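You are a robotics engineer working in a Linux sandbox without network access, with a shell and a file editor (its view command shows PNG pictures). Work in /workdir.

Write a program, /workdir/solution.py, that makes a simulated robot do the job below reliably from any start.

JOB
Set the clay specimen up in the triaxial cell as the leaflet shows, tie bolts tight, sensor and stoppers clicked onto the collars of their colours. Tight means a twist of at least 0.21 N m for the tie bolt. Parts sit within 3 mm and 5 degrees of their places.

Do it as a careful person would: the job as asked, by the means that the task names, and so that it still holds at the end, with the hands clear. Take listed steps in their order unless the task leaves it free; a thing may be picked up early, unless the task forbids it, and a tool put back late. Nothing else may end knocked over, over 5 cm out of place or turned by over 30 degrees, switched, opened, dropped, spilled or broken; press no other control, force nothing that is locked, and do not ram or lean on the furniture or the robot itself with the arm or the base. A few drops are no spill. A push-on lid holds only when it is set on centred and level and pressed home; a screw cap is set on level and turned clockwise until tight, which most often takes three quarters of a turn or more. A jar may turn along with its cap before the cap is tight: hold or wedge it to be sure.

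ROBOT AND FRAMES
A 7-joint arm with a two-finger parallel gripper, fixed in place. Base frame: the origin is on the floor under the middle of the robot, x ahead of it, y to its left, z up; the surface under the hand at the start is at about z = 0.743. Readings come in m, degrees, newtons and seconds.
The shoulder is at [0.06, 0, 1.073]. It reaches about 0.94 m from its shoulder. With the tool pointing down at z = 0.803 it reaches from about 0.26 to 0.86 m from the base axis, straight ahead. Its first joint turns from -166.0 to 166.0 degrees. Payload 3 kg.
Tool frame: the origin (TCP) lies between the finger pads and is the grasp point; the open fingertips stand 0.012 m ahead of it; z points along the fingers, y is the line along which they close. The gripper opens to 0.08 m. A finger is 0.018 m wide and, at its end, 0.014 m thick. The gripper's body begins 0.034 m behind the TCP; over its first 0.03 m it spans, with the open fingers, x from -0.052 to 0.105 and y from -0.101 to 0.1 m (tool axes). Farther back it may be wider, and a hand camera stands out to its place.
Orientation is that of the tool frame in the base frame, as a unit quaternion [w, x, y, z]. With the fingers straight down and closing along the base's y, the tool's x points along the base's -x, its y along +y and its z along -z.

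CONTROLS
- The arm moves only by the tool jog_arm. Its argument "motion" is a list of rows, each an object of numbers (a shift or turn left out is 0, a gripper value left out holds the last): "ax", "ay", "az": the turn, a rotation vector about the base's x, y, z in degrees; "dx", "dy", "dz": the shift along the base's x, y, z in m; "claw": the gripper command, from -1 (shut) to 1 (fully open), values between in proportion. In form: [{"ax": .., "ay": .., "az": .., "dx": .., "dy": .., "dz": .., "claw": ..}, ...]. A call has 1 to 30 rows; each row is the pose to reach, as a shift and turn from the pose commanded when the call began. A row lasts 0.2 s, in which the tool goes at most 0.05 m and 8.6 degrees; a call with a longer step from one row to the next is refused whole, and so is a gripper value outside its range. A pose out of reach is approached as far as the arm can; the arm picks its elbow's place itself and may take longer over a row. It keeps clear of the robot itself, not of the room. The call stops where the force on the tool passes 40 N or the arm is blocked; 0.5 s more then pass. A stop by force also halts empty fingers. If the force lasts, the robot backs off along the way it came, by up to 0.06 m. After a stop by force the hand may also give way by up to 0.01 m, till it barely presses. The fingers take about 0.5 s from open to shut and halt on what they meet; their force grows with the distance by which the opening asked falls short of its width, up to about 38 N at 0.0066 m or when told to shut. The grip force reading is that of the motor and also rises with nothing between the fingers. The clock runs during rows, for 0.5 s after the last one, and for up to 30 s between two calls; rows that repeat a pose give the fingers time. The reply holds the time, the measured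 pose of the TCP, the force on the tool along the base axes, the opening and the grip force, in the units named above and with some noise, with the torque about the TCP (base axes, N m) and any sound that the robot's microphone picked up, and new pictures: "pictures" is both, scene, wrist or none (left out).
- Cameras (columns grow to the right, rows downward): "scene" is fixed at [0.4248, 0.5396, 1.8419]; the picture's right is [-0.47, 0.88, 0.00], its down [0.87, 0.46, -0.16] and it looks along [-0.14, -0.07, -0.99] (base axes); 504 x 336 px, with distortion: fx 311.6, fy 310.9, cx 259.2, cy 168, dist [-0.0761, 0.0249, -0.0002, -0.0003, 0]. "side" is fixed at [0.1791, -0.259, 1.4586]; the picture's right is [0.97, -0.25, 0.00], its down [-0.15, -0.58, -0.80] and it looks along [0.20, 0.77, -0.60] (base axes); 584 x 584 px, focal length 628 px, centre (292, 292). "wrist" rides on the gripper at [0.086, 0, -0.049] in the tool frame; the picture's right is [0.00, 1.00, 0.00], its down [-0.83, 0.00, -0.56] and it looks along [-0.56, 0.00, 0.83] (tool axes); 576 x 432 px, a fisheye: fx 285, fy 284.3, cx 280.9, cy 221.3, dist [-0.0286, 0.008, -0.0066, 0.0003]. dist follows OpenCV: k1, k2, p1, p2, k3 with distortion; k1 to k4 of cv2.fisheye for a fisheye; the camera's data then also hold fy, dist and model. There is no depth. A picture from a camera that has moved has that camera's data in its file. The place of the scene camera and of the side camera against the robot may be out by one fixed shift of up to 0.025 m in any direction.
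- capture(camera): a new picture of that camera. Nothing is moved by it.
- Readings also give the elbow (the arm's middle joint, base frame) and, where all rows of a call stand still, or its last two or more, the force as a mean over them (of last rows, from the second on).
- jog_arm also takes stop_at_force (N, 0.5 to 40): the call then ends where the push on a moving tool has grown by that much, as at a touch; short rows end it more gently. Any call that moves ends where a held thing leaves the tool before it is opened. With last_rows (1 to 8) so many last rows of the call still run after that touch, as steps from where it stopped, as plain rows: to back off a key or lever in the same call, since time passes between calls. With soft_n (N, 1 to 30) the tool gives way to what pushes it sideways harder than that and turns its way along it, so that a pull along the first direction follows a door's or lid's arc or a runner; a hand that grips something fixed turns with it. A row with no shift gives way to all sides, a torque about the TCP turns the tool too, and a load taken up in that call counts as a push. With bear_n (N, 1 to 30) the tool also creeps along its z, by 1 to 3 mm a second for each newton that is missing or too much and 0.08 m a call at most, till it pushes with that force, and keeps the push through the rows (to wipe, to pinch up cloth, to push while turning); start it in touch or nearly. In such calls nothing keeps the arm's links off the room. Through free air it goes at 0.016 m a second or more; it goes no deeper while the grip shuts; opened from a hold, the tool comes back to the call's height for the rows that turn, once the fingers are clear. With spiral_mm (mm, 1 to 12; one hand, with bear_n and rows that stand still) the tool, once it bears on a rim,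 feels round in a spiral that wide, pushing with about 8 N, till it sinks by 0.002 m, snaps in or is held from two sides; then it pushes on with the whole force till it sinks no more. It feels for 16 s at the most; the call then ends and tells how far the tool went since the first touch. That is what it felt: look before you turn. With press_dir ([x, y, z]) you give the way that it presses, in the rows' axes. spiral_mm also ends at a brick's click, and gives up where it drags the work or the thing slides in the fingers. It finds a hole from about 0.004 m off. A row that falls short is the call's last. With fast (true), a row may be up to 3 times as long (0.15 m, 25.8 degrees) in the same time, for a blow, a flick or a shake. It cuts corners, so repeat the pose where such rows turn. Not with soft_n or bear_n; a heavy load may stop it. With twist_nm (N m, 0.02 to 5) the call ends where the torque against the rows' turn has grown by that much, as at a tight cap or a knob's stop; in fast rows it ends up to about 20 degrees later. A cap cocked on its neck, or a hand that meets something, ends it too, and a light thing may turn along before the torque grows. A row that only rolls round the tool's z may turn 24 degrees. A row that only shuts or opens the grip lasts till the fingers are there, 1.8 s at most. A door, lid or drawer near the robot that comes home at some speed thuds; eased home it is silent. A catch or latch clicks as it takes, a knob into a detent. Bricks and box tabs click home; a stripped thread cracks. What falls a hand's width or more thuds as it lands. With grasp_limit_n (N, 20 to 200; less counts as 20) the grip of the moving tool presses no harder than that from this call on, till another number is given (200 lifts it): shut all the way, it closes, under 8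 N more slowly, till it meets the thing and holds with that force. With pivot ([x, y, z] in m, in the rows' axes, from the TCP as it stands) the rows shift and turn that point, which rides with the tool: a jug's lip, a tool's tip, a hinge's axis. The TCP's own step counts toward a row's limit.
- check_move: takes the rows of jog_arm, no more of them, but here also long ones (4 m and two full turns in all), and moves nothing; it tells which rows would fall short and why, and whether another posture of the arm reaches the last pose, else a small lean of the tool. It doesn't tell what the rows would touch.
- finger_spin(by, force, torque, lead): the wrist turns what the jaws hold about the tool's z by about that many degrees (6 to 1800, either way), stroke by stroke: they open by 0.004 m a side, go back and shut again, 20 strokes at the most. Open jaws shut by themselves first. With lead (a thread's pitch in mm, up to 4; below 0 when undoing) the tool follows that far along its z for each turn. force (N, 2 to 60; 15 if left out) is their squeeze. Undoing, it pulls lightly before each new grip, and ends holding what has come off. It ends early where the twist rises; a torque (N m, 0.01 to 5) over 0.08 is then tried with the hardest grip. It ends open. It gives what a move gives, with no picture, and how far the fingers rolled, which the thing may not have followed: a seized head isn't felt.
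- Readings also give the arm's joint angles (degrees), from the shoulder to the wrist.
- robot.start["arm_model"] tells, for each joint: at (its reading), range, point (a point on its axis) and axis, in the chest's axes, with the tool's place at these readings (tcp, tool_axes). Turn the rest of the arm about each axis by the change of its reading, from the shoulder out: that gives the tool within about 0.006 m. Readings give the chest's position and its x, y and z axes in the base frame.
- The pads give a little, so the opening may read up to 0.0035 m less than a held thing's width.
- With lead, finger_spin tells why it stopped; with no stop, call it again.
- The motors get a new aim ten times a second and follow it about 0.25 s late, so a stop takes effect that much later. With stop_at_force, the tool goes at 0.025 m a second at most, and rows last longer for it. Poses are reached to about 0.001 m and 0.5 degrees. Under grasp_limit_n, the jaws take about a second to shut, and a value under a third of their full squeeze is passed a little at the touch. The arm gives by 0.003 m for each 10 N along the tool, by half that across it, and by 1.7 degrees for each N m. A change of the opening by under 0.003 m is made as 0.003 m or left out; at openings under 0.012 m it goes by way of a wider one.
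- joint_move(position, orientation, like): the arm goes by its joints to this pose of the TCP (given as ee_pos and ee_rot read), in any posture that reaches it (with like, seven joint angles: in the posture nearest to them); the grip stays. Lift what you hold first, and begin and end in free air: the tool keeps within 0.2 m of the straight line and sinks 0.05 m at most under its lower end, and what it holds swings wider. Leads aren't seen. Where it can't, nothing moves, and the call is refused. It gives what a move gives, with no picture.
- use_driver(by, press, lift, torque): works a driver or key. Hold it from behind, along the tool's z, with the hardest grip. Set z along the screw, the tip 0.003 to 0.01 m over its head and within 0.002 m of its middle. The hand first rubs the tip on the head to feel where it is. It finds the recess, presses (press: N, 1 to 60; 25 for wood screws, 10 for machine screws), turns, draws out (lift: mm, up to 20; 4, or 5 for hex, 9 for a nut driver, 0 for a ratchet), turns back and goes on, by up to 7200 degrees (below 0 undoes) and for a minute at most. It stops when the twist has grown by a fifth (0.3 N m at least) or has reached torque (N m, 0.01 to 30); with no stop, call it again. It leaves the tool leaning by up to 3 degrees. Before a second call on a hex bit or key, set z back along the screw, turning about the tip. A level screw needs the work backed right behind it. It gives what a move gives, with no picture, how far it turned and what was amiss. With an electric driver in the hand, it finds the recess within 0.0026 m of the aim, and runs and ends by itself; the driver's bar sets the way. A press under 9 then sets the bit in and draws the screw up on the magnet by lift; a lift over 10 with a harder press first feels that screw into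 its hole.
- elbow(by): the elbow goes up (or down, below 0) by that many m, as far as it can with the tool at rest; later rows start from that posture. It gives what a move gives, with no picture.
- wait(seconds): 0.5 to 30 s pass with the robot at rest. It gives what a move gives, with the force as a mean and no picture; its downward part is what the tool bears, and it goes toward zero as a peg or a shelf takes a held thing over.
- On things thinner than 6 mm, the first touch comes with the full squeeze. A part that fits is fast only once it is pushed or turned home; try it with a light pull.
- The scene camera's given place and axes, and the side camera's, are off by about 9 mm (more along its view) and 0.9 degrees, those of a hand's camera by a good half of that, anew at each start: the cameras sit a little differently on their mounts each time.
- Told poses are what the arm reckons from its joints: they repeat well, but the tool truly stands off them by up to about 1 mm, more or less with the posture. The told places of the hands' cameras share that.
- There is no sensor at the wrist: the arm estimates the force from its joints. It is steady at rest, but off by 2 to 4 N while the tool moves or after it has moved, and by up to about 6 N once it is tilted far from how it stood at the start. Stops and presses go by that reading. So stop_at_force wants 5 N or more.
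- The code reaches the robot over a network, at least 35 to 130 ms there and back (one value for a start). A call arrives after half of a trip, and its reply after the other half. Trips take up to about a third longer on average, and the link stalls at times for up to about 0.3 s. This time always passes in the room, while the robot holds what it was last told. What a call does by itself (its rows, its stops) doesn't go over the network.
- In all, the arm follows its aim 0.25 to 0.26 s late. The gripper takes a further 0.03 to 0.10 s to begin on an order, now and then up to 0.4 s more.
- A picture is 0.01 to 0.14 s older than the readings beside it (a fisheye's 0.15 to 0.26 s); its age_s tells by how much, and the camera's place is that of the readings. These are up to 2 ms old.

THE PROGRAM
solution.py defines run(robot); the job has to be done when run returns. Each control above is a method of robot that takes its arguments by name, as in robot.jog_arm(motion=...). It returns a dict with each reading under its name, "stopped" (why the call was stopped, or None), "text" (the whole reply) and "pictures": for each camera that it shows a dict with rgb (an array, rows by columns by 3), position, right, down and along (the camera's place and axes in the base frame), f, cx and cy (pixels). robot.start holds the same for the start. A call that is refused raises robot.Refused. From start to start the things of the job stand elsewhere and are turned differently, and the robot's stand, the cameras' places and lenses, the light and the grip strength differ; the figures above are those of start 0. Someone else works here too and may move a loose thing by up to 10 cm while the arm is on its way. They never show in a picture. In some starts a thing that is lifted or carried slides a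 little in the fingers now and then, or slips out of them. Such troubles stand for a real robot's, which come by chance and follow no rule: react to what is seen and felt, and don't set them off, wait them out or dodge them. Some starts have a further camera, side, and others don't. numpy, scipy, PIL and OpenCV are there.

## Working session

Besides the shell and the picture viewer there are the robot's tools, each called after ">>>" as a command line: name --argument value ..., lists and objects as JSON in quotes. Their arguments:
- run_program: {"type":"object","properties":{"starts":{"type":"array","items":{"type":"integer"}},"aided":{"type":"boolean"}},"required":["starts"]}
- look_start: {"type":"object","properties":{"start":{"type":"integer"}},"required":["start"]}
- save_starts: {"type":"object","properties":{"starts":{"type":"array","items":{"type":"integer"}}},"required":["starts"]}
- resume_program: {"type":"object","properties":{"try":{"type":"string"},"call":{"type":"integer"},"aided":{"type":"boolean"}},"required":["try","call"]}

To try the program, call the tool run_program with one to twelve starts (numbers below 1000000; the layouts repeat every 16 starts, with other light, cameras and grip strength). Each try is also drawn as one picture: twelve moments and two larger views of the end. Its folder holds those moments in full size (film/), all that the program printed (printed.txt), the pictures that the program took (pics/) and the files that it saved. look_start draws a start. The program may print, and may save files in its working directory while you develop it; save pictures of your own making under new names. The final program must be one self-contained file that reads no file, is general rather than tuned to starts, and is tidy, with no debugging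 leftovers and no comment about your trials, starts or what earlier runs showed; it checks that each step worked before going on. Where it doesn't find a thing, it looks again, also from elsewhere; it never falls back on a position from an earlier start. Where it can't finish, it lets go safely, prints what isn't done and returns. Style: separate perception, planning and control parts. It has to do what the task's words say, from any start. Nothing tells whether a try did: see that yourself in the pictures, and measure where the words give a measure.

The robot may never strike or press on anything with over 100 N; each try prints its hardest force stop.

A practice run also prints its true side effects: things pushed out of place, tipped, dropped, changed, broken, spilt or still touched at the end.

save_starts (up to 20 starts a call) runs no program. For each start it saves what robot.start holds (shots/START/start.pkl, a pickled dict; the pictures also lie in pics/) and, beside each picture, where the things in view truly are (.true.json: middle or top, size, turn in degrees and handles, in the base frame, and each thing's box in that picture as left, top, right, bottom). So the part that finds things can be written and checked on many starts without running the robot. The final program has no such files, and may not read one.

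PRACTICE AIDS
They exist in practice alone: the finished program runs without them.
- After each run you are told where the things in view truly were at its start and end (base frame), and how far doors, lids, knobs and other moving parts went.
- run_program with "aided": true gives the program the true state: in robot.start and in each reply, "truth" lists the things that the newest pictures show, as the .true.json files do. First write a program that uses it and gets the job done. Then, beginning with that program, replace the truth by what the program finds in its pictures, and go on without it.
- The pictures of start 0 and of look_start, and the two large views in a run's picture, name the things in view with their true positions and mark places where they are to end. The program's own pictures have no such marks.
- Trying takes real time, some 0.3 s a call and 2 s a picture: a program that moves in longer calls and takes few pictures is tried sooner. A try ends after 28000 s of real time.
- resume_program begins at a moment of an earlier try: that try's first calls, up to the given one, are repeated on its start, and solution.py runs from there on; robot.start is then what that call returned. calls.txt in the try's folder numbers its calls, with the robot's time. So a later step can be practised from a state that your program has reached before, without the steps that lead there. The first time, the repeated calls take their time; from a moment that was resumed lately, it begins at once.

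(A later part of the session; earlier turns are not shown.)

```bash
cd /workdir && cat src/g_plan.py
```

```text
# ======================================================================================
# Planning
# ======================================================================================

FREE = 25 * MM  # the clearance at which the hand counts as in free air
TIGHT = 14 * MM
AMPLE = 40 * MM
PLAY = 12 * MM  # how much wider than a part the fingers are on their way to and from it
MOST_LEAN = 60.0  # of the hand
PITCHES = (0, 10, -10, 20, -20, 30, -30, 40, -48, -52)  # of the hand at a grasp
JOINT_MARGIN = 6.0
MAST = (-0.17, 0.18)  # the pole on the robot's own stand
LEAST_BEND = 30.0  # of the elbow: the arm is at full stretch just under this


class Kinematics:
    """The arm's joints, from the robot's own description. Postures come in rows of seven."""

    def __init__(self, start):
        model = start["arm_model"]
        chest = pose(start["chest position"], np.array(start["chest axes"]).T)
        self.zero = np.array(model["at"], float)
        self.low, self.high = np.array(model["range"], float).T
        self.low[3] = max(self.low[3], LEAST_BEND)
        self.middle = (self.low + self.high) / 2
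        self.points = apply(chest, model["point"])
        self.axes = unit(np.array(model["axis"]) @ chest[:3, :3].T)
        self.crosses = np.cross(np.eye(3), self.axes[:, None])
        tool_axes = Rotation.from_matrix(np.array(model["tool_axes"]).T).as_matrix()
        self.tool = chest @ pose(model["tcp"], tool_axes)
        self.shoulder = self.points[0]

    def forward(self, postures):
        """The tool's rotation and place, and a point on each joint's axis with that axis."""
        R, p = np.tile(np.eye(3), (len(postures), 1, 1)), 0.0
        points, axes = np.empty((2, len(postures), 7, 3))
        for i, K in enumerate(self.crosses):
            points[:, i], axes[:, i] = R @ self.points[i] + p, R @ self.axes[i]
            change = np.radians(postures[:, i] - self.zero[i])[:, None, None]
            R = R @ (np.eye(3) + np.sin(change) * K + (1 - np.cos(change)) * (K @ K))
            p = points[:, i] - R @ self.points[i]
        return R @ self.tool[:3, :3], R @ self.tool[:3, 3] + p, points, axes

    def tool_pose(self, joints):
        R, p, _, _ = self.forward(joints[None])
        return pose(p[0], R[0])

    def links(self, joints):
        """The middles and radii of balls that cover the wrist and the forearm."""
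        _, _, (points,), (axes,) = self.forward(joints[None])
        shares = grid([0, 0.15, 0.3, 0.45, 0.6, 0.8, 1], [-1, 0, 1])
        sideways = 0.072 * shares[:, 1:] * (1 - shares[:, :1]) * axes[5]
        return points[5] + shares[:, :1] * (points[3] - points[5]) + sideways, 0.062 + 0.05 * shares[:, 0]

    def bearing(self, point):
        return heading(np.asarray(point)[:2] - self.shoulder[:2])

    def margin(self, postures):
        return np.minimum(postures - self.low, self.high - postures).min(-1)

    def mast_gap(self, postures):
        points = self.forward(postures)[2]
        elbow = np.stack([points[:, 2], points[:, 3], (points[:, 3] + points[:, 4]) / 2], axis=1)
        return np.linalg.norm(elbow[..., :2] - MAST, axis=2).min(1)

    def solve(self, goal, seeds):
        """The postures near the seeds that reach the goal, clear of the joints' ends and the mast."""
        postures = np.array(seeds, float)
        for _ in range(25):
            R, p, points, axes = self.forward(postures)
            twist = 0.5 * np.cross(R, goal[:3, :3], axis=-2).sum(-1)
            error = np.c_[goal[:3, 3] - p, 0.3 * twist]
            there = np.linalg.norm(error, axis=1) < 3e-4
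            if there.all():
                break
            J = np.concatenate([np.cross(axes, p[:, None] - points), 0.3 * axes], axis=2)
            step = np.degrees(J @ np.linalg.solve(J.swapaxes(1, 2) @ J + 1e-4 * np.eye(6), error[..., None]))[..., 0]
            step *= 25.0 / np.maximum(np.abs(step).max(1, keepdims=True), 25.0)
            postures = self.middle + wrap(postures + step - self.middle)
        return postures[there & (self.mast_gap(postures) > 0.17) & (self.margin(postures) > JOINT_MARGIN)]

    def follow(self, goal, joints):
        """The posture that the arm comes to on a short way from these joints, or None."""
        return next(iter(self.solve(goal, [joints])), None)

    def strain(self, joints):
        return abs(joints[2]) / 40 + abs(joints[4]) / 120 + max(0.0, 25 - self.margin(joints)) / 10

    def postures(self, goal):
        """The postures that reach the goal, the easiest first."""
        bearing = self.bearing(apply(goal, (0, 0, -0.2)))
        roll = bearing - heading(goal[:3, 1]) + 90
        seeds = [(bearing - 0.6 * swing, 35, swing, 100, twist, 45, roll - twist)
                 for swing in (0, 35, -35) for twist in (0, 70, -70, 135, -135)]
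        return sorted((joints for joints in self.solve(goal, seeds) if abs(joints[2]) < 75), key=self.strain)


@functools.cache
def finger_skin(gap):
    return Shape(*fingers(gap)).skin(5 * MM)


class Room:
    """The things to keep clear of, for one gap of the fingers and perhaps a load in them."""

    BODY = Shape(*PALM, *WRIST).skin(12 * MM)

    def __init__(self, arm, floor, things, gap, load=None):
        self.arm, self.floor = arm, floor
        self.things = [(shape, inverse(T), apply(T, shape.middle)) for shape, T in things]
        self.tips = finger_skin(round(gap, 3))
        self.load = self.tips if load is None else load

    def gap(self, points, radii=0.0):
        radii = np.broadcast_to(radii, len(points))
        least = min(AMPLE, (points[:, 2] - radii).min() - self.floor)
        for shape, back, middle in self.things:
            near = np.linalg.norm(points - middle, axis=1) - radii < shape.radius + max(least, 0)
            if near.any():
                least = min(least, (shape.gap_to(apply(back, points[near])) - radii[near]).min())
        return float(least)

    def finger_clearance(self, tool):
        return self.gap(apply(tool, self.tips))

    def body_clearance(self, tool, joints=None):
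        body = self.gap(apply(tool, self.BODY))
        return body if joints is None else min(body, self.gap(*self.arm.links(joints)))

    def clearances(self, tool, joints):
        return np.array([self.body_clearance(tool, joints), self.finger_clearance(tool),
                         self.gap(apply(tool, self.load))])


@dataclass
class Stance:
    """A pose of the tool with the posture for it."""

    tool: np.ndarray
    joints: np.ndarray
    cost: float = 0.0  # how awkward it is


@dataclass
class Grasp:
    """How the hand is held to take a part: across it, at one side of its rim, or by its ends."""

    yaw: float
    pitch: float
    hold: float  # mm along the part's axis
    side: int = 0
    by_ends: bool = False
    shift: tuple = (0, 0, 0)  # mm: toward the yaw, sideways and up
    cost: float = 0.0

    def rotation(self, T):
        """The hand's rotation for a part at T; it is set square to one that does not stand upright."""
        R = hand_rotation(self.yaw, self.pitch)
        along = T[:3, 2] * (T[:3, 2] @ R[:, 1]) * (tilt(T) > 8)
        return aligning(R[:, 1], along if self.by_ends else R[:, 1] - along) @ R

    def slant(self, T):
        """How far the hand will lean when it holds the part upright."""
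        return angle_between(self.rotation(T)[:, 2], -T[:3, 2])


class Planner:
    """Chooses grasps, viewpoints and the ways between them. It moves nothing."""

    def __init__(self, start, scene):
        self.arm, self.scene = Kinematics(start), scene
        self.variety = 0  # grows with each setback, so that a step is not tried the same way again
        self.dice = np.random.default_rng(0)

    def whim(self):
        return self.variety * self.dice.random()

    def room(self, gap, without=None, grip=None):
        """The room round the hand; with a grip, the part left out is the load."""
        load = None if grip is None else apply(grip, without.shape.points)
        return Room(self.arm, self.scene.floor, self.scene.known(without), gap, load)

    def inward(self, tool):
        return -direction(self.arm.bearing(tool[:3, 3]))

    # ---- ways

    def way_out(self, stance, room):
        """The stance in free air at the end of a straight way from this one, or None."""
        first = room.clearances(stance.tool, stance.joints)
        if first.min() >= FREE:
            return stance
        back, inward = -stance.tool[:3, 2], self.inward(stance.tool)
        ways = [UP, back, UP + 0.5 * inward, UP + 2 * inward] + [UP + 0.6 * direction(a) for a in range(0, 360, 45)]
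        for way in unit(np.array(ways)):
            joints = stance.joints
            for length in np.arange(0.01, 0.3, 0.01):
                tool = shifted(stance.tool, length * way)
                joints = self.arm.follow(tool, joints)
                if joints is None:
                    break
                gaps = room.clearances(tool, joints)
                if (gaps < np.minimum(first, 5 * MM) - 0.7 * MM).any():
                    break
                if gaps.min() >= FREE:
                    return Stance(tool, joints)
        return None

    def stopovers(self, stance):
        """The stance's posture, and postures over it: straight up, drawn in, or raised by the shoulder."""
        stops = [stance.joints]
        for height in self.scene.bench + np.arange(0.12, 0.55, 0.08):
            if height > stance.tool[2, 3]:
                tools = [shifted(at_height(stance.tool, height), pull * self.inward(stance.tool))
                         for pull in (0.0, 0.06, 0.12, 0.2)]
                stops += [joints for tool in tools for joints in self.arm.solve(tool, [stance.joints])][:2]
        return stops + [stance.joints - by * np.array([0, 1, 0, 0.2, 0, 0, 0]) for by in (12, 24, 36)]

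    def leg(self, start, end):
        """The postures from one to another, a short swing apart. A load keeps to the straight line, over the bench."""
        postures = np.linspace(start, end, int(np.abs(end - start)[:6].max() / (30 if self.scene.held else 40)) + 2)
        turns, places = self.arm.forward(postures)[:2]
        if self.scene.held:
            for i, place in enumerate(np.linspace(places[0], places[-1], len(places))):
                postures[i] = next(iter(self.arm.solve(pose(place, turns[i]), [postures[i]])), postures[i])
        return postures

    def leg_clearance(self, leg, room):
        """The least clearance on a leg; its first and last steps may be a little tighter."""
        postures = np.vstack([np.linspace(a, b, int(np.abs(b - a).max() / 2) + 3) for a, b in zip(leg, leg[1:])])
        off_mast = self.arm.mast_gap(postures)
        if off_mast.min() < min(off_mast[0], 0.17) - 0.03 or self.arm.margin(leg[-1]) < 0:
            return 0.0
        least = AMPLE
        for step in sorted(range(len(postures)), key=lambda step: step % 8):
            gap = room.clearances(self.arm.tool_pose(postures[step]), postures[step]).min()
            least = min(least, gap / (0.7 if min(step, len(postures) - 1 - step) < 4 else 1))
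            if least < TIGHT:
                break
        return least

    def route(self, start, end, room):
        """The postures to swing through between two stances in free air."""
        def length(way):
            tools = [self.arm.tool_pose(joints) for joints in way]
            return sum(distance(A, B) + angle_between(A[:3, 2], B[:3, 2]) / 100 for A, B in zip(tools, tools[1:]))

        @functools.cache
        def clearance(a, b):
            return self.leg_clearance(self.leg(np.array(a), np.array(b)), room)

        ways = sorted(([start.joints, up, down, end.joints]
                       for up, down in itertools.product(self.stopovers(start), self.stopovers(end))), key=length)
        for wanted, way in itertools.product((FREE, TIGHT), ways):
            legs = [(a, b) for a, b in zip(way, way[1:]) if a is not b]
            if all(clearance(tuple(a), tuple(b)) >= wanted for a, b in legs[-1:] + legs[:-1]):
                return [joints for a, b in legs for joints in self.leg(a, b)[1:]]
        raise Failure("there is no clear way for the hand")

    # ---- viewpoints

    def viewpoint(self, point, yaw, pitch, away, room, hidden_by=()):
        """A stance in free air from which the camera sees the point, as near the wish as can be."""
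        changes = itertools.product(range(-180, 180, 15), (0, 10, 20, 30, -10), (0, 0.04, 0.08, 0.15), (0, 12, 24))
        scales = np.array([30, 10, 0.05, 12])
        changes = sorted(changes, key=lambda change: (np.abs(change) / scales).sum() + self.whim())
        for more_yaw, more_pitch, farther, aside in changes[:900]:
            R = hand_rotation(yaw + more_yaw, pitch + more_pitch)
            sight = R @ self.scene.mount[:3, :3] @ turn(x=aside)[:, 2]
            eye = point - (away + farther) * sight
            tool = pose(eye - R @ self.scene.mount[:3, 3], R)
            if room.clearances(tool, None).min() < FREE or is_hidden(point[None], eye, hidden_by)[0]:
                continue
            for joints in self.arm.postures(tool)[:1]:
                if self.arm.strain(joints) < 2.5 and room.body_clearance(tool, joints) >= FREE:
                    return Stance(tool, joints)
        return None

    # ---- grasps

    def cramp(self, tool, room, rise):
        """A cost for how tight the hand's place is, there and on its way up; infinite if it hits."""
        tools = [raised(tool, height) for height in np.linspace(0, rise, int(rise / 0.04) + 2)]
        tips = min(room.finger_clearance(T) for T in tools)
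        body = min(room.body_clearance(T) for T in tools) if tips > 0.5 * MM else 0
        return np.inf if body < 1.5 * MM else 20 * MM / body + 1.5 * MM / tips

    def stance(self, tool, empty, loaded, rise):
        """A stance at the tool pose that the hand can reach and leave both empty and loaded."""
        for joints in self.arm.postures(tool)[:4]:
            above = self.arm.follow(raised(tool, rise), joints)
            if (above is not None and empty.gap(*self.arm.links(joints)) > 8 * MM
                    and self.way_out(Stance(tool, joints), empty)
                    and self.way_out(Stance(raised(tool, rise), above), loaded)):
                return Stance(tool, joints)
        return None

    def best_stances(self, options, part, rise):
        """Of (cost, tool, part's pose), the stances that work, cheapest first, each with its number.

        With no rise, the part is not carried.
        """
        queue = [(option[0] + self.whim(), number, 0) for number, option in enumerate(options)]
        heapq.heapify(queue)
        others = self.scene.known(part)
        room = functools.partial(Room, self.arm, self.scene.floor)
        while queue:
            cost, number, stage = heapq.heappop(queue)
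            _, tool, T = options[number]
            grip = inverse(tool) @ T
            if stage == 0:
                upright = angle_between(tool[:3, 2], -UP) < MOST_LEAN
                cost += self.cramp(tool, room(others, span(part, grip) + PLAY), rise) if upright else np.inf
            elif stage == 1:
                cost += min(map(self.arm.strain, self.arm.postures(tool)), default=np.inf)
            else:
                empty = room(others + [(part.shape, T)], span(part, grip) + PLAY)
                loaded = room(others, span(part, grip), apply(grip, part.shape.points)) if rise else empty
                stance = empty.clearances(tool, None).min() > 0.5 * MM and self.stance(tool, empty, loaded, rise)
                if stance:
                    yield Stance(tool, stance.joints, cost), number
                continue
            if np.isfinite(cost):
                heapq.heappush(queue, (cost, number, stage + 1))

    def grasp_pose(self, part, grasp):
        R = grasp.rotation(part.pose)
        offset = R @ (0, grasp.side * part.rim, -part.depth) + turn(z=grasp.yaw) @ grasp.shift
        return self.off_bench(pose(apply(part.pose, grasp.hold * MM * UP) + offset * MM, R))

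    def off_bench(self, tool):
        """The tool's pose, raised if need be till the fingertips clear the bench."""
        return raised(tool, max(0.0, self.scene.bench + 1.5 * MM - apply(tool, finger_skin(0))[:, 2].min()))

    def takings(self, part, grasps, lift):
        """Stances for taking the part, the best first, each with its grasp."""
        bearing = self.arm.bearing(part.pose[:3, 3])
        options = [(grasp.cost + abs(wrap(grasp.yaw - bearing)) / 360, self.grasp_pose(part, grasp), part.pose)
                   for grasp in grasps]
        return ((stance, grasps[number]) for stance, number in self.best_stances(options, part, lift))

    def settings(self, part, grip, places, rise):
        """Stances for setting the held part at the places, the best first, each with its place."""
        options = [(0.0, tool, tool @ grip) for tool in (self.off_bench(place @ inverse(grip)) for place in places)]
        return ((stance, places[number]) for stance, number in self.best_stances(options, part, rise))

    def seating(self, part, grip):
        return next(self.settings(part, grip, self.scene.seats(part), part.rise * MM), None)

    def taking_for_seat(self, part):
        """A stance and a grasp with which the part can also be set on its seat, or None."""
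        tried = set()
        for stance, grasp in self.takings(part, raising_grasps(part), self.scene.lift(part, part.carrier)):
            likeness = grasp.pitch, grasp.side, round(grasp.yaw) % (360 / len(part.turns)), round(grasp.cost)
            if likeness not in tried and self.seating(part, inverse(stance.tool) @ part.pose):
                return stance, grasp
            tried.add(likeness)
        return None

    def taking(self, part):
        """A stance and a grasp that suit the part's seat, or else for putting it down elsewhere; or None."""
        plan = self.taking_for_seat(part)
        if not plan and part.reversible and is_lying(part.pose):
            part.pose = flipped(part, part.pose)
            plan = self.taking_for_seat(part)
        return plan or self.taking_aside(part, plain_grasps)

    def taking_aside(self, part, grasps):
        return next(self.takings(part, grasps(part), self.scene.lift(part, part.carrier)), None)

    def screwing(self, bolt):
        """A stance for turning a tie bolt. The hand leans a little only where it does not reach otherwise."""
        for pitch in (0, 2, 4, 6, 9):
            for stance, _ in self.takings(bolt, [Grasp(yaw, pitch, bolt.hold) for yaw in range(0, 360, 15)], 0.0):
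                return stance
        raise Failure(f"the hand has no room at the {bolt.name}")

    # ---- making room

    def will_be_hemmed_in(self, part):
        """Whether the growing cell will leave the hand no room at the part."""
        with self.scene.at_turn_of(part):
            return flat_distance(part.pose, self.scene.base.pose) < 0.2 and not self.taking(part)

    def hems_in(self, other, part):
        with self.scene.supposing({other: raised(other.pose, -1.0)}):
            return bool(self.taking(part))

    def next_pick(self, part):
        """What to take at a part's turn, as (part, stance, grasp): itself, or one that has to make room."""
        part = ([part] + self.scene.on_top_of(part))[-1]
        plan = self.taking(part)
        loose = [other for other in self.scene.parts if other.carrier is None and other is not part]
        for other in sorted(loose, key=lambda other: distance(other.pose, part.pose)):
            if self.will_be_hemmed_in(other) if plan else self.hems_in(other, part):
                aside = self.taking_aside(other, plain_grasps)
                if aside:
                    return other, *aside
        plan = plan or self.taking_aside(part, slight_grasps)
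        if plan is None:
            raise Failure(f"the hand has no room at the {part.name}")
        return part, *plan

    def free_spots(self, part):
        """Spots between those where parts have stood, the roomiest and handiest first."""
        scene = self.scene
        corners = np.array(scene.spots)
        spots = np.unique(np.round((corners[:, None] + 2 * corners).reshape(-1, 2) / 0.06), axis=0) * 0.02
        spots = np.c_[spots, np.full(len(spots), scene.bench)]
        off_cell = np.linalg.norm(spots - scene.base.pose[:3, 3], axis=1) - 0.12
        room = np.minimum(scene.gaps(spots + 8 * MM * UP), off_cell)
        costs = (0.4 / np.maximum(room - part.shape.radius / 2, MM)
                 + np.abs(np.linalg.norm((spots - self.arm.shoulder)[:, :2], axis=1) - 0.55) / 0.1
                 + np.linalg.norm(spots - part.last_seen[:3, 3], axis=1) / 0.3)
        chosen = []
        for spot in spots[np.argsort(costs + [self.whim() for _ in costs])]:
            if all(np.linalg.norm(spot - other) > 0.05 for other in chosen):
                chosen.append(spot)
        return chosen[:8]

    def cost_of_place(self, part, place):
        """How awkward a part will be to take from there; infinite if it hems in one that comes before it."""
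        scene = self.scene
        with scene.supposing({part: place}):
            with scene.at_turn_of(part):
                plan = self.taking_for_seat(part)
            sooner = [other for other in scene.before(part)
                      if not other.seated and flat_distance(other.pose, place) < 0.45]
            return plan[0].cost if plan and (part.length < 60 or all(map(self.taking, sooner))) else np.inf

    def nesting(self, part, grip):
        """A stance and a place in the holder for the held part, or None."""
        places = [nest @ pose(rotation=turn(z=yaw)) for nest in self.scene.nests(part) for yaw in part.turns]
        return next(self.settings(part, grip, places, self.scene.lift(part, self.scene.holder)), None)

    def is_free(self, part, place):
        """Whether a part would rest there clear of all else, with its foot well on the bench."""
        outline = cv2.convexHull(np.float32(self.scene.spots))
        return (self.scene.gaps(apply(place, part.shape.points)).min() > 10 * MM
                and cv2.pointPolygonTest(outline, place[:2, 3].tolist(), True) > -20 * MM)

    def parking(self, part, grip):
        """A stance and a free place on the bench for the held part, or None. It is stood up if it can be."""
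        plans = []
        for lying, spot in itertools.product((False, True)[part.shape is BOLT:], self.free_spots(part)):
            places = [shifted(rest, spot) for rest in parked_poses(part, grip, lying)]
            settings = self.settings(part, grip, [place for place in places if self.is_free(part, place)], LOW_LIFT)
            plans += [(stance.cost + self.cost_of_place(part, place), stance, place)
                      for stance, place in itertools.islice(settings, 12 if lying else 1)]
            if any(np.isfinite(plan[0]) for plan in plans):
                break
        return min(plans, key=lambda plan: plan[0])[1:] if plans else None


def parked_poses(part, grip, lying):
    """The poses over a place in which a held part may be let go. One that is held upside down tips the last bit."""
    if not lying:
        return [pose(rotation=turn(z=yaw)) for yaw in range(0, 360, 30)]
    rest = rests(part, True)[0] @ pose(rotation=turn(z=-heading(grip[2])))
    rest = turned_about(rest, apply(rest, bulk(part).middle), turn(y=12 * (grip[2, 2] > 0.55)))
    return [pose(rotation=turn(z=yaw)) @ rest for yaw in range(0, 360, 20)]


def plain_grasps(part):
    """The grasps for moving a part: from above if it lies, or else as nearly along its axis as can be."""
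    T, sides = part.pose, (1, -1) if part.rim else (0,)
    if not is_lying(T):
        yaws = (tilt(T) > 8) * heading(T[:3, 2]) + np.arange(0, 360, 15)
        grasps = [Grasp(yaw, pitch, part.hold, side) for yaw, pitch, side in itertools.product(yaws, PITCHES, sides)]
        return by_slant(grasps, T, 45 if tilt(T) < 90 else 152)
    yaw, holds = heading(T[:3, 2]), [waist[0] for waist in part.waists] + [part.hold]
    grasps = [Grasp(yaw + angle, pitch, hold, side, cost=abs(pitch) / 10 + holds.index(hold))
              for angle, pitch, hold, side in itertools.product((0, 180), PITCHES, holds, sides)]
    return grasps + [Grasp(yaw + angle, pitch, part.length / 2, by_ends=True, cost=abs(pitch) / 10 + 1)
                     for angle, pitch in itertools.product((90, 270), PITCHES) if part.rolls and part.length < 60]


def by_slant(grasps, T, most):
    slants = [grasp.slant(T) for grasp in grasps]
    return [replace(grasp, cost=slant / 10) for grasp, slant in zip(grasps, slants) if slant < most]


def raising_grasps(part):
    """The grasps for standing a part up: a lying one is taken aslant, and the hand then leans the other way."""
    return by_slant([grasp for grasp in plain_grasps(part) if grasp.hold == part.hold], part.pose, 45)


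def slight_grasps(part):
    """The grasps with the edges of the pads, for a part that lies close beside something."""
    return [replace(grasp, shift=(ahead, 0, up), cost=grasp.cost + (abs(ahead) + up) / 3)
            for grasp, ahead, up in itertools.product(plain_grasps(part), (0, 4, -4), (0, 3.5, 6.5))
            if (ahead or up) and part.depth + up < 10]


def sidesteps(tool):
    """The shifts at which to try a part that lands on an edge. Most lie along the camera's line of sight."""
    steps = (1.7, 0), (3.4, 0), (1.7, 60), (1.7, 120), (5.1, 0), (3, 30), (3, 90), (3, 150)
    return [np.zeros(3)] + [far * MM * direction(heading(tool[:3, 1]) + angle + side)
                            for far, angle in steps for side in (90, -90)]
```

```bash
cd /workdir && cat src/h_arm.py src/i_job.py
```

```text
# ======================================================================================
# Control
# ======================================================================================

WIDE_OPEN = 0.08
ROW_TIME = 0.2
MOST_ROWS = 30


class Arm:
    """The robot's controls, with its latest readings."""

    def __init__(self, robot):
        self.robot = robot
        self.reply = robot.start

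    @property
    def tool(self):
        w, x, y, z = self.reply["ee_rot"]
        return pose(self.reply["ee_pos"], Rotation.from_quat([x, y, z, w]).as_matrix())

    @property
    def stance(self):
        return Stance(self.tool, np.array(self.reply["joint angles"], float))

    @property
    def gap(self):
        return self.reply["finger_gap"]

    @property
    def stopped(self):
        return self.reply["stopped"]

    @property
    def push(self):
        """How hard the tool presses down."""
        return self.reply["ft_force"][2]

    @property
    def give(self):
        """How far that push has bent the arm."""
        return max(self.push, 0.0) * 0.25 * MM

    @property
    def heard_click(self):
        return any(sound in (self.reply.get("heard") or "") for sound in ("snap", "click"))

    def holds(self, width):
        """Whether the shut fingers have halted on something about that wide."""
        return max(width - 5 * MM, 1.2 * MM) < self.gap < width + 4 * MM

    def call(self, control, **arguments):
        try:
            self.reply = getattr(self.robot, control)(**arguments)
        except self.robot.Refused as refusal:
            raise Failure(f"{control} was refused: {refusal}") from refusal

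    def line(self, goal, speed=0.12, **options):
        """Goes straight to a pose; tells whether it got there without a stop."""
        way = np.r_[goal[:3, 3] - self.tool[:3, 3], turn_vector(goal[:3, :3] @ self.tool[:3, :3].T)]
        count = 1 + int(max(np.linalg.norm(way[:3]) / (speed * ROW_TIME), np.linalg.norm(way[3:]) / 6))
        for done in range(0, count, MOST_ROWS):
            rows = [dict(zip(("dx", "dy", "dz", "ax", "ay", "az"), (way * (row + 1) / count).tolist()))
                    for row in range(min(MOST_ROWS, count - done))]
            self.call("jog_arm", motion=rows, **options)
            if self.stopped:
                return False
        return True

    def swing(self, tool, joints):
        x, y, z, w = Rotation.from_matrix(tool[:3, :3]).as_quat().tolist()
        self.call("joint_move", position=tool[:3, 3].tolist(), orientation=[w, x, y, z], like=joints.tolist())
        return not self.stopped

    def set_gap(self, gap):
        self.call("jog_arm", motion=[{"claw": float(np.clip(2 * gap / WIDE_OPEN - 1, -1, 1))}] * 4)

    def shut(self, force):
        self.call("jog_arm", motion=[{"claw": -1.0}] * 4, grasp_limit_n=force)

    def screw(self, torque, squeeze):
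        """Turns what lies between the fingers clockwise; tells whether it came to the torque."""
        self.call("finger_spin", by=1800, force=squeeze, torque=torque, lead=THREAD_PITCH)
        return "torque asked" in (self.stopped or "")

    def picture(self, camera="wrist"):
        self.call("jog_arm", motion=[{"dz": 0.0}] * 2, pictures=camera)
        return self.reply["pictures"][camera]


# ======================================================================================
# The job
# ======================================================================================

# Where the survey looks, in the cell base's frame: x, y, and the hand's yaw and pitch.
SURVEY = [(0, -0.03, 90, -22), (0, -0.05, 190, -3), (-0.2, -0.05, 160, -5), (-0.4, -0.03, 90, -15),
          (-0.2, -0.03, 90, -15), (0.2, -0.03, 90, -15), (0.4, -0.03, 90, -15), (0.15, -0.05, 20, -5)]
TIGHT_ENOUGH = 0.25  # N m
TORQUES = (0.1, TIGHT_ENOUGH, 0.38)  # the tie bolts are drawn up in rounds, so that the head stays level
TOUCH = 7  # N
FIRM_PUSH = 32  # N
MOST_TRIES = 8


class Job:
    """The leaflet's steps, each checked before the next."""

    def __init__(self, robot):
        self.arm = Arm(robot)
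        self.scene = Scene(self.arm.tool, robot.start["pictures"]["wrist"])
        self.planner = Planner(robot.start, self.scene)
        self.torques = dict.fromkeys(self.scene.kinds["bolts"], 0.0)
        self.in_doubt = False  # whether something has happened that may have upset the cell

    # ---- moving

    def room(self, gap=None):
        return self.planner.room(gap or self.arm.gap, self.scene.held, self.scene.grip)

    def check(self, arrived=True):
        """Makes sure that the last move ran through, and that the load is still there."""
        scene, part = self.scene, self.scene.held
        if part and not self.arm.holds(span(part, scene.grip)):
            scene.release(self.arm.tool @ scene.grip)
            scene.lose(part)
            raise Failure(f"the {part.name} slipped out of the fingers")
        if not arrived:
            raise Failure(f"the arm was stopped: {self.arm.stopped}")

    def back_off(self):
        """Takes the hand into free air."""
        start = self.arm.stance
        end = self.planner.way_out(start, self.room())
        if end is not start:
            self.check(self.arm.line(end.tool if end else raised(start.tool, 0.06), 0.06))

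    def swing(self, joints):
        """Goes to a posture by the joints or, where the robot refuses that, feels its way along the same path."""
        start, tool_pose = self.arm.stance.joints, self.planner.arm.tool_pose
        try:
            return self.arm.swing(tool_pose(joints), joints)
        except Failure:
            path = np.linspace(start, joints, int(np.abs(joints - start).max() / 10) + 2)[1:]
            return all(self.arm.line(tool_pose(posture), stop_at_force=10) for posture in path)

    def travel(self, stance, gap=None):
        """Goes to the stance, or to where the straight way to it begins."""
        self.back_off()
        if gap is not None and abs(gap - self.arm.gap) > 2 * MM:
            self.arm.set_gap(gap)
            self.back_off()
        room = self.room()
        end = self.planner.way_out(stance, room)
        if end is None:
            raise Failure("the hand has no way in")
        for joints in self.planner.route(self.arm.stance, end, room):
            self.check(self.swing(joints))

    # ---- looking

    def view(self):
        return self.scene.view(self.arm.picture(), self.arm.tool, self.arm.gap)

    def look(self):
        view = self.view()
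        self.check()
        if self.scene.held:
            self.scene.measure_grip(view)
        return view

    def look_at(self, point, yaws, pitch, away, hidden_by=()):
        """Views of the point with the hand turned to each of the yaws, as far as the arm can."""
        gap, views = None if self.scene.held else WIDE_OPEN, []
        for yaw in yaws:
            stance = self.planner.viewpoint(point, yaw, pitch, away, self.room(gap), hidden_by)
            if stance:
                self.travel(stance, gap)
                views.append(self.look())
        return views

    def give_up_on(self, things):
        """Backs off from things that are not where they were taken to be."""
        self.back_off()
        for thing in things:
            self.scene.lose(thing)
        raise Failure(f"the {things[0].name} had left its place")

    def watch(self, views):
        """Makes sure that nothing in view has been moved."""
        for view in views:
            gone = self.scene.missing(view)
            if gone:
                self.give_up_on(gone)

    def sight_base(self):
        """The base's rough pose from the fixed camera, with the arm turned aside if it is in the way."""
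        found, joints = [], self.arm.stance.joints
        for swing in (0, -35, 35):
            if swing:
                aside = joints + swing * np.eye(7)[0]
                self.travel(Stance(self.planner.arm.tool_pose(aside), aside))
            found.append(find_base(View(self.arm.picture("scene")), self.scene.bench))
            if found[-1][0] > self.scene.base.sure:
                break
        return at_height(max(found, key=lambda result: result[0])[1], self.scene.bench)

    def survey(self):
        """Views of the whole bench, from which the large things on it are found."""
        scene, views = self.scene, []
        base = scene.base.last_seen if scene.base.pose is None else scene.base.pose
        rough = self.sight_base() if base is None else base
        for x, y, yaw, pitch in SURVEY:
            views += self.look_at(apply(rough, (x, y, 0)), [heading(rough[:3, 0]) + yaw], pitch, 0.42)
        if views and base is None:
            scene.calibrate(views)
        if views and scene.base.pose is not None:
            scene.find_furnishings(views)
        if scene.lost and not (views and scene.lost[0] in scene.parts):
            raise Failure(f"the {scene.lost[0].name} was not found")
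        return views

    def views_round(self, thing, views):
        """Close views of a lost thing's last place: some of the given ones, or new ones that are added to those."""
        point = np.r_[apply(thing.last_seen, thing.shape.middle)[:2], self.scene.bench + 0.02]
        others = [(shape, T) for shape, T in self.scene.known() if shape.gap_to(apply(inverse(T), [point])) > 0.01]
        near = [view for view in best_views(views, point, 4)
                if view.pixel_size(point) < 1.2 * MM and view.shows(point[None], others)]
        if len(near) < 3:
            near = self.look_at(point, self.planner.arm.bearing(point) + np.array([90, 30, -30, -90]), -5, 0.25, others)
            views += near
        return near

    def look_closer(self, views, radius, need=1.0):
        """Looks for each lost thing round its last place, the large things first."""
        scene = self.scene
        for thing in scene.lost:
            if thing.last_seen is not None and (thing not in scene.parts or scene.lost[0] in scene.parts):
                near = self.views_round(thing, views)
                if near:
                    scene.search(thing, near, radius, need if thing in scene.parts else 1.0)

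    def find_lost(self):
        """Looks for what is lost, near by at first and then everywhere; each find gets a second look."""
        scene, views = self.scene, []
        parts = [thing for thing in scene.lost if thing in scene.parts]
        self.look_closer(views, 0.2, CLEAR)
        for part in parts:
            if part.pose is not None and flat_distance(part.pose, part.last_seen) > 0.1:
                scene.lose(part)
                self.look_closer([], 0.04, CLEAR)
        if scene.lost:
            views += self.survey()
        for _ in range(2):
            scene.guess(views)
            self.look_closer(views, 0.02)
        if scene.lost:
            raise Failure(f"the {scene.lost[0].name} was not found")

    def look_at_base(self, point, turns, away, hidden_by=()):
        return self.look_at(point, heading(self.scene.base.pose[:3, 1]) + np.array(turns), 0, away, hidden_by)

    def study_base(self):
        """Measures the base from near by, and reads its collars."""
        point = apply(self.scene.base.pose, (0, -0.01, 0.03))
        views = self.look_at_base(point, (0, 100), 0.38) + self.look_at_base(point, (60, 0, -60), 0.2)
        self.watch(views)
        if not self.scene.calibrate(views):
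            raise Failure("the cell base could not be measured")
        self.scene.read_collars(views)

    def inspect(self, part):
        """Looks from two sides whether a part sits on its seat."""
        views = self.look_at_base(held_point(part, part.pose), (-45, 45), 0.18)
        self.scene.follow_base(views, 0.5 * MM)
        self.scene.check_seat(part, views)
        return part.seated

    def check_cell(self):
        """Inspects the parts that rest loosely on the cell, from the top down to one that still sits right."""
        if self.scene.held:
            self.put_down()
        for part in reversed(self.scene.before(self.scene.kinds["plugs"][0])):
            if part.seated and (part.shape is BOLT or self.inspect(part)):
                break
        self.in_doubt = False

    # ---- handling

    def reach_for(self, part, grasp, views):
        """Brings the open fingers round a part, measuring it on the way."""
        for reach in (6 * MM, 2 * MM):
            views = views + [self.look()]
            if not self.scene.confirm(part, views, views[-1:], reach):
                self.give_up_on([part])
            self.watch(views[-1:])
            self.check(self.arm.line(self.planner.grasp_pose(part, grasp), stop_at_force=10))

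    def pick(self, part, stance, grasp, views):
        note("pick", part.name, None, grasp, stance.joints.round())
        width, lift = span(part, inverse(stance.tool) @ part.pose), self.scene.lift(part, part.carrier)
        self.travel(stance, width + PLAY)
        self.reach_for(part, grasp, views)
        self.arm.shut(part.squeeze)
        note("gap", part.name, None, self.arm.gap, self.arm.reply["gripper_force"])
        if not self.arm.holds(width):
            self.arm.set_gap(width + PLAY)
            self.give_up_on([part])
        self.scene.take(part, self.view())
        self.check(self.arm.line(raised(self.arm.tool, lift), 0.04))

    def fetch(self, due):
        """Takes the part that is due, or one that has to make room, after a look at all round it."""
        part, stance, grasp = self.planner.next_pick(due)
        point, others = held_point(part, part.pose), self.scene.known(part)
        self.watch(self.look_at(point, [grasp.yaw], 0, 0.26, others))
        sides = (-90, 90) if part.shape in (BOLT, PISTON, BALL) else ()  # too slim for one view to tell their distance
        self.pick(part, stance, grasp, self.look_at(point, grasp.yaw + np.array(sides), 0, 0.14, others))

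    def let_go(self, place, carrier=None):
        self.arm.set_gap(span(self.scene.held, self.scene.grip) + PLAY)
        self.scene.release(place, carrier)

    def aim(self, place, view=None):
        """The tool's pose that brings the held part to a place, by a fresh look at it."""
        view = view or self.look()
        return place @ inverse(view.tool @ self.scene.grip) @ self.arm.tool

    def hover(self, stance, place, rise):
        """Brings the held part over its place; tells whether it still sits in the fingers as was planned."""
        planned = raised(stance.tool, rise)
        self.travel(Stance(planned, self.planner.arm.follow(planned, stance.joints)))
        for height in (rise + 3 * MM, rise - 3 * MM):
            view = self.look()
            self.watch([view])
            goal = self.aim(raised(place, height), view)
            if flat_distance(goal, planned) > 9 * MM or angle_between(goal[:3, 2], planned[:3, 2]) > 5:
                note("slid", self.scene.held.name, None, flat_distance(goal, planned), angle_between(goal[:3, 2], planned[:3, 2]))
                return False
            self.check(self.arm.line(goal, 0.05))
        return True

    @contextlib.contextmanager
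    def or_lift_out(self):
        """If what is done within fails, the hand goes back up to where it stands now."""
        height = self.arm.tool[2, 3] + 3 * MM
        try:
            yield
        except Failure:
            self.arm.line(at_height(self.arm.tool, height + self.arm.give), 0.04)
            raise

    def touch_down(self, goal):
        """Goes over a pose and down to it; tells how far over it the held part touches."""
        arm = self.arm
        arm.line(at_height(goal, arm.tool[2, 3]))
        if distance(goal, arm.tool) < 0.06 or arm.line(raised(goal, 15 * MM), 0.02, stop_at_force=TOUCH):
            arm.line(raised(goal, -MM), 0.008, stop_at_force=TOUCH)
        self.check()
        note("down", self.scene.held.name, None, ((arm.tool[:3, 3] - goal[:3, 3]) / MM).round(1), bool(arm.stopped), arm.reply["ft_force"])
        return arm.tool[2, 3] - goal[2, 3]

    def feel_in(self, trials, lip, lift=5 * MM):
        """Lowers the hand to one pose after another till its load sinks in; gives that pose."""
        for trial in trials:
            if self.touch_down(trial) < lip:
                return trial
            self.check(self.arm.line(raised(self.arm.tool, lift), 0.04))
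        raise Failure(f"the {self.scene.held.name} did not go down")

    def lower(self, place, lip):
        """Lowers the held part to its place; gives the tool's pose there."""
        def trials():
            yield self.aim(place)
            goal = self.aim(place)
            yield from (shifted(goal, aside) for aside in sidesteps(goal))

        return self.feel_in(trials(), lip)

    def lower_bolt(self, place):
        """Feels the held bolt's tip into the head's lug, and through that into the base's."""
        goal, knob = self.aim(place), held_point(self.scene.held, place)
        swung = [turned_about(goal, knob, aligning(UP, knob - place[:3, 3] - 2 * aside)) for aside in sidesteps(goal)]
        entry = self.feel_in([raised(trial, LUG_TO_LUG) for trial in swung], 5 * MM)
        return self.feel_in([shifted(entry, aside - LUG_TO_LUG * UP) for aside in sidesteps(goal)],
                            self.scene.held.lip * MM, LUG_TO_LUG)

    def press(self, goal):
        """Pushes the held part on through a tight fit; each push makes up for the arm's give."""
        for _ in range(6):
            if self.arm.tool[2, 3] - goal[2, 3] > 0.4 * MM:
                self.arm.line(at_height(self.arm.tool, goal[2, 3] - 0.5 * MM), 0.012, stop_at_force=FIRM_PUSH)
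                note("press", self.scene.held.name, None, ((self.arm.tool[:3, 3] - goal[:3, 3]) / MM).round(1), self.arm.reply["ft_force"])

    def click(self, goal):
        """Pushes the held plug onto its nipple till it is heard to snap on."""
        for _ in range(8):
            if not self.arm.heard_click and self.arm.push < FIRM_PUSH:
                self.arm.line(raised(self.arm.tool, -3 * MM), 0.008, stop_at_force=FIRM_PUSH)
                note("click", self.scene.held.name, None, ((self.arm.tool[:3, 3] - goal[:3, 3]) / MM).round(1), self.arm.reply["ft_force"], self.arm.reply.get("heard"))
        if not self.arm.heard_click:
            raise Failure(f"the {self.scene.held.name} did not click on")
        self.arm.line(raised(self.arm.tool, self.arm.give))

    def put_down(self):
        """Puts the held part back in the holder, or on a free spot of the bench."""
        scene, part = self.scene, self.scene.held
        for _ in range(3):
            nesting = self.planner.nesting(part, scene.grip)
            plan, carrier = (nesting, scene.holder) if nesting else (self.planner.parking(part, scene.grip), None)
            note("park", part.name, None, plan and plan[1][:3, 3].round(3), plan and plan[0].joints.round())
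            if plan and self.hover(*plan, scene.lift(part, carrier)):
                with self.or_lift_out():
                    self.lower(plan[1], 5 * MM)
                self.let_go(plan[1], carrier)
                if is_lying(part.pose):  # it may roll a little
                    self.back_off()
                    scene.lose(part)
                return
        raise Failure(f"there is no place to put the {part.name} down")

    # ---- the steps

    def set_in(self, part):
        """Brings a part to its seat, or first to a place where it is better to take."""
        if self.scene.held is None:
            self.fetch(part)
        self.look()
        plan = self.scene.held is part and self.planner.seating(part, self.scene.grip)
        note("set", part.name, None, plan and plan[0].joints.round())
        if not plan:
            self.put_down()
        elif self.hover(*plan, part.rise * MM):
            self.seat(part, plan[1])

    def seat(self, part, place):
        with self.or_lift_out():
            goal = self.lower_bolt(place) if part.shape is BOLT else self.lower(place, part.lip * MM)
            if part in self.scene.kinds["plugs"]:
                self.click(goal)
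            elif part.shape is PISTON:
                self.press(goal)
        self.let_go(place, self.scene.base)
        if not self.inspect(part):
            raise Failure(f"the {part.name} does not sit right")
        self.in_doubt = part is self.scene.parts[-1]

    def tighten(self, bolt, torque):
        """Screws a tie bolt down till it takes the torque."""
        plan = self.planner.screwing(bolt)
        self.travel(plan, bolt.width * MM + PLAY)
        self.scene.gauge_bolt(bolt, self.look())
        drag = 0.0  # of a bolt that binds on its way down
        for _ in range(8):
            R = aligning(self.arm.tool[:3, 2], plan.tool[:3, 2]) @ self.arm.tool[:3, :3]
            goal = pose(held_point(bolt, bolt.pose) - bolt.depth * MM * R[:, 2], R)
            self.check(self.arm.line(goal, stop_at_force=10))
            taken = self.arm.screw(min(torque + drag, TORQUES[-1]), 60 if self.torques[bolt] else 20)
            self.arm.set_gap(bolt.width * MM + PLAY)
            note("spin", bolt.name, None, taken, torque)
            down = self.scene.gauge_bolt(bolt, self.look()) > THREAD - 1.8 * MM
            if down and (taken or self.torques[bolt] >= TIGHT_ENOUGH):
                self.torques[bolt] = torque
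                return
            drag += 0.05 * taken
        raise Failure(f"the {bolt.name} did not come tight")

    def steps_left(self):
        """What remains to be done, in order, as (words, action)."""
        steps = []
        if any(part.seat is None for part in self.scene.parts):
            steps.append(("find the parts", self.study_base))
        if self.in_doubt:
            steps.append(("check the cell", self.check_cell))
        for kind, parts in self.scene.kinds.items():
            steps += [(f"set the {part.name} in", functools.partial(self.set_in, part))
                      for part in parts if not part.seated]
            if kind == "bolts":
                steps += [(f"tighten {bolt.name} to {torque} N m", functools.partial(self.tighten, bolt, torque))
                          for torque in TORQUES for bolt in parts if self.torques[bolt] < torque]
        return steps

    def do(self):
        tries, setbacks = collections.Counter(), collections.Counter()
        while steps := self.steps_left():
            words, action = steps[0]
            if tries[words, len(steps)] == MOST_TRIES:
                raise Failure(f"{MOST_TRIES} tries to {words} failed")
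            self.planner.variety = setbacks[words]
            tries[words, len(steps)] += 1
            note("step", words, None, _dump(self))
            try:
                self.find_lost()
                action()
            except Failure as failure:
                setbacks[words] += 1
                self.in_doubt = True
                print(f"Setback while trying to {words}: {failure}.")
                note("setback", words, None, str(failure))

    def clear_away(self):
        """Leaves the hand empty and well clear of the work."""
        if self.scene.held:
            self.put_down()
        self.back_off()
        if self.scene.base.pose is not None:
            self.look_at_base(self.scene.base.pose[:3, 3], [0], 0.5)


def run(robot):
    job = Job(robot)
    for stage in (job.do, job.clear_away):
        try:
            stage()
        except Failure as failure:
            print(f"Gave up: {failure}.")
    left = [words for words, _ in job.steps_left()]
    print(f"Not done: {'; '.join(left)}." if left else "The cell is set up.")
```

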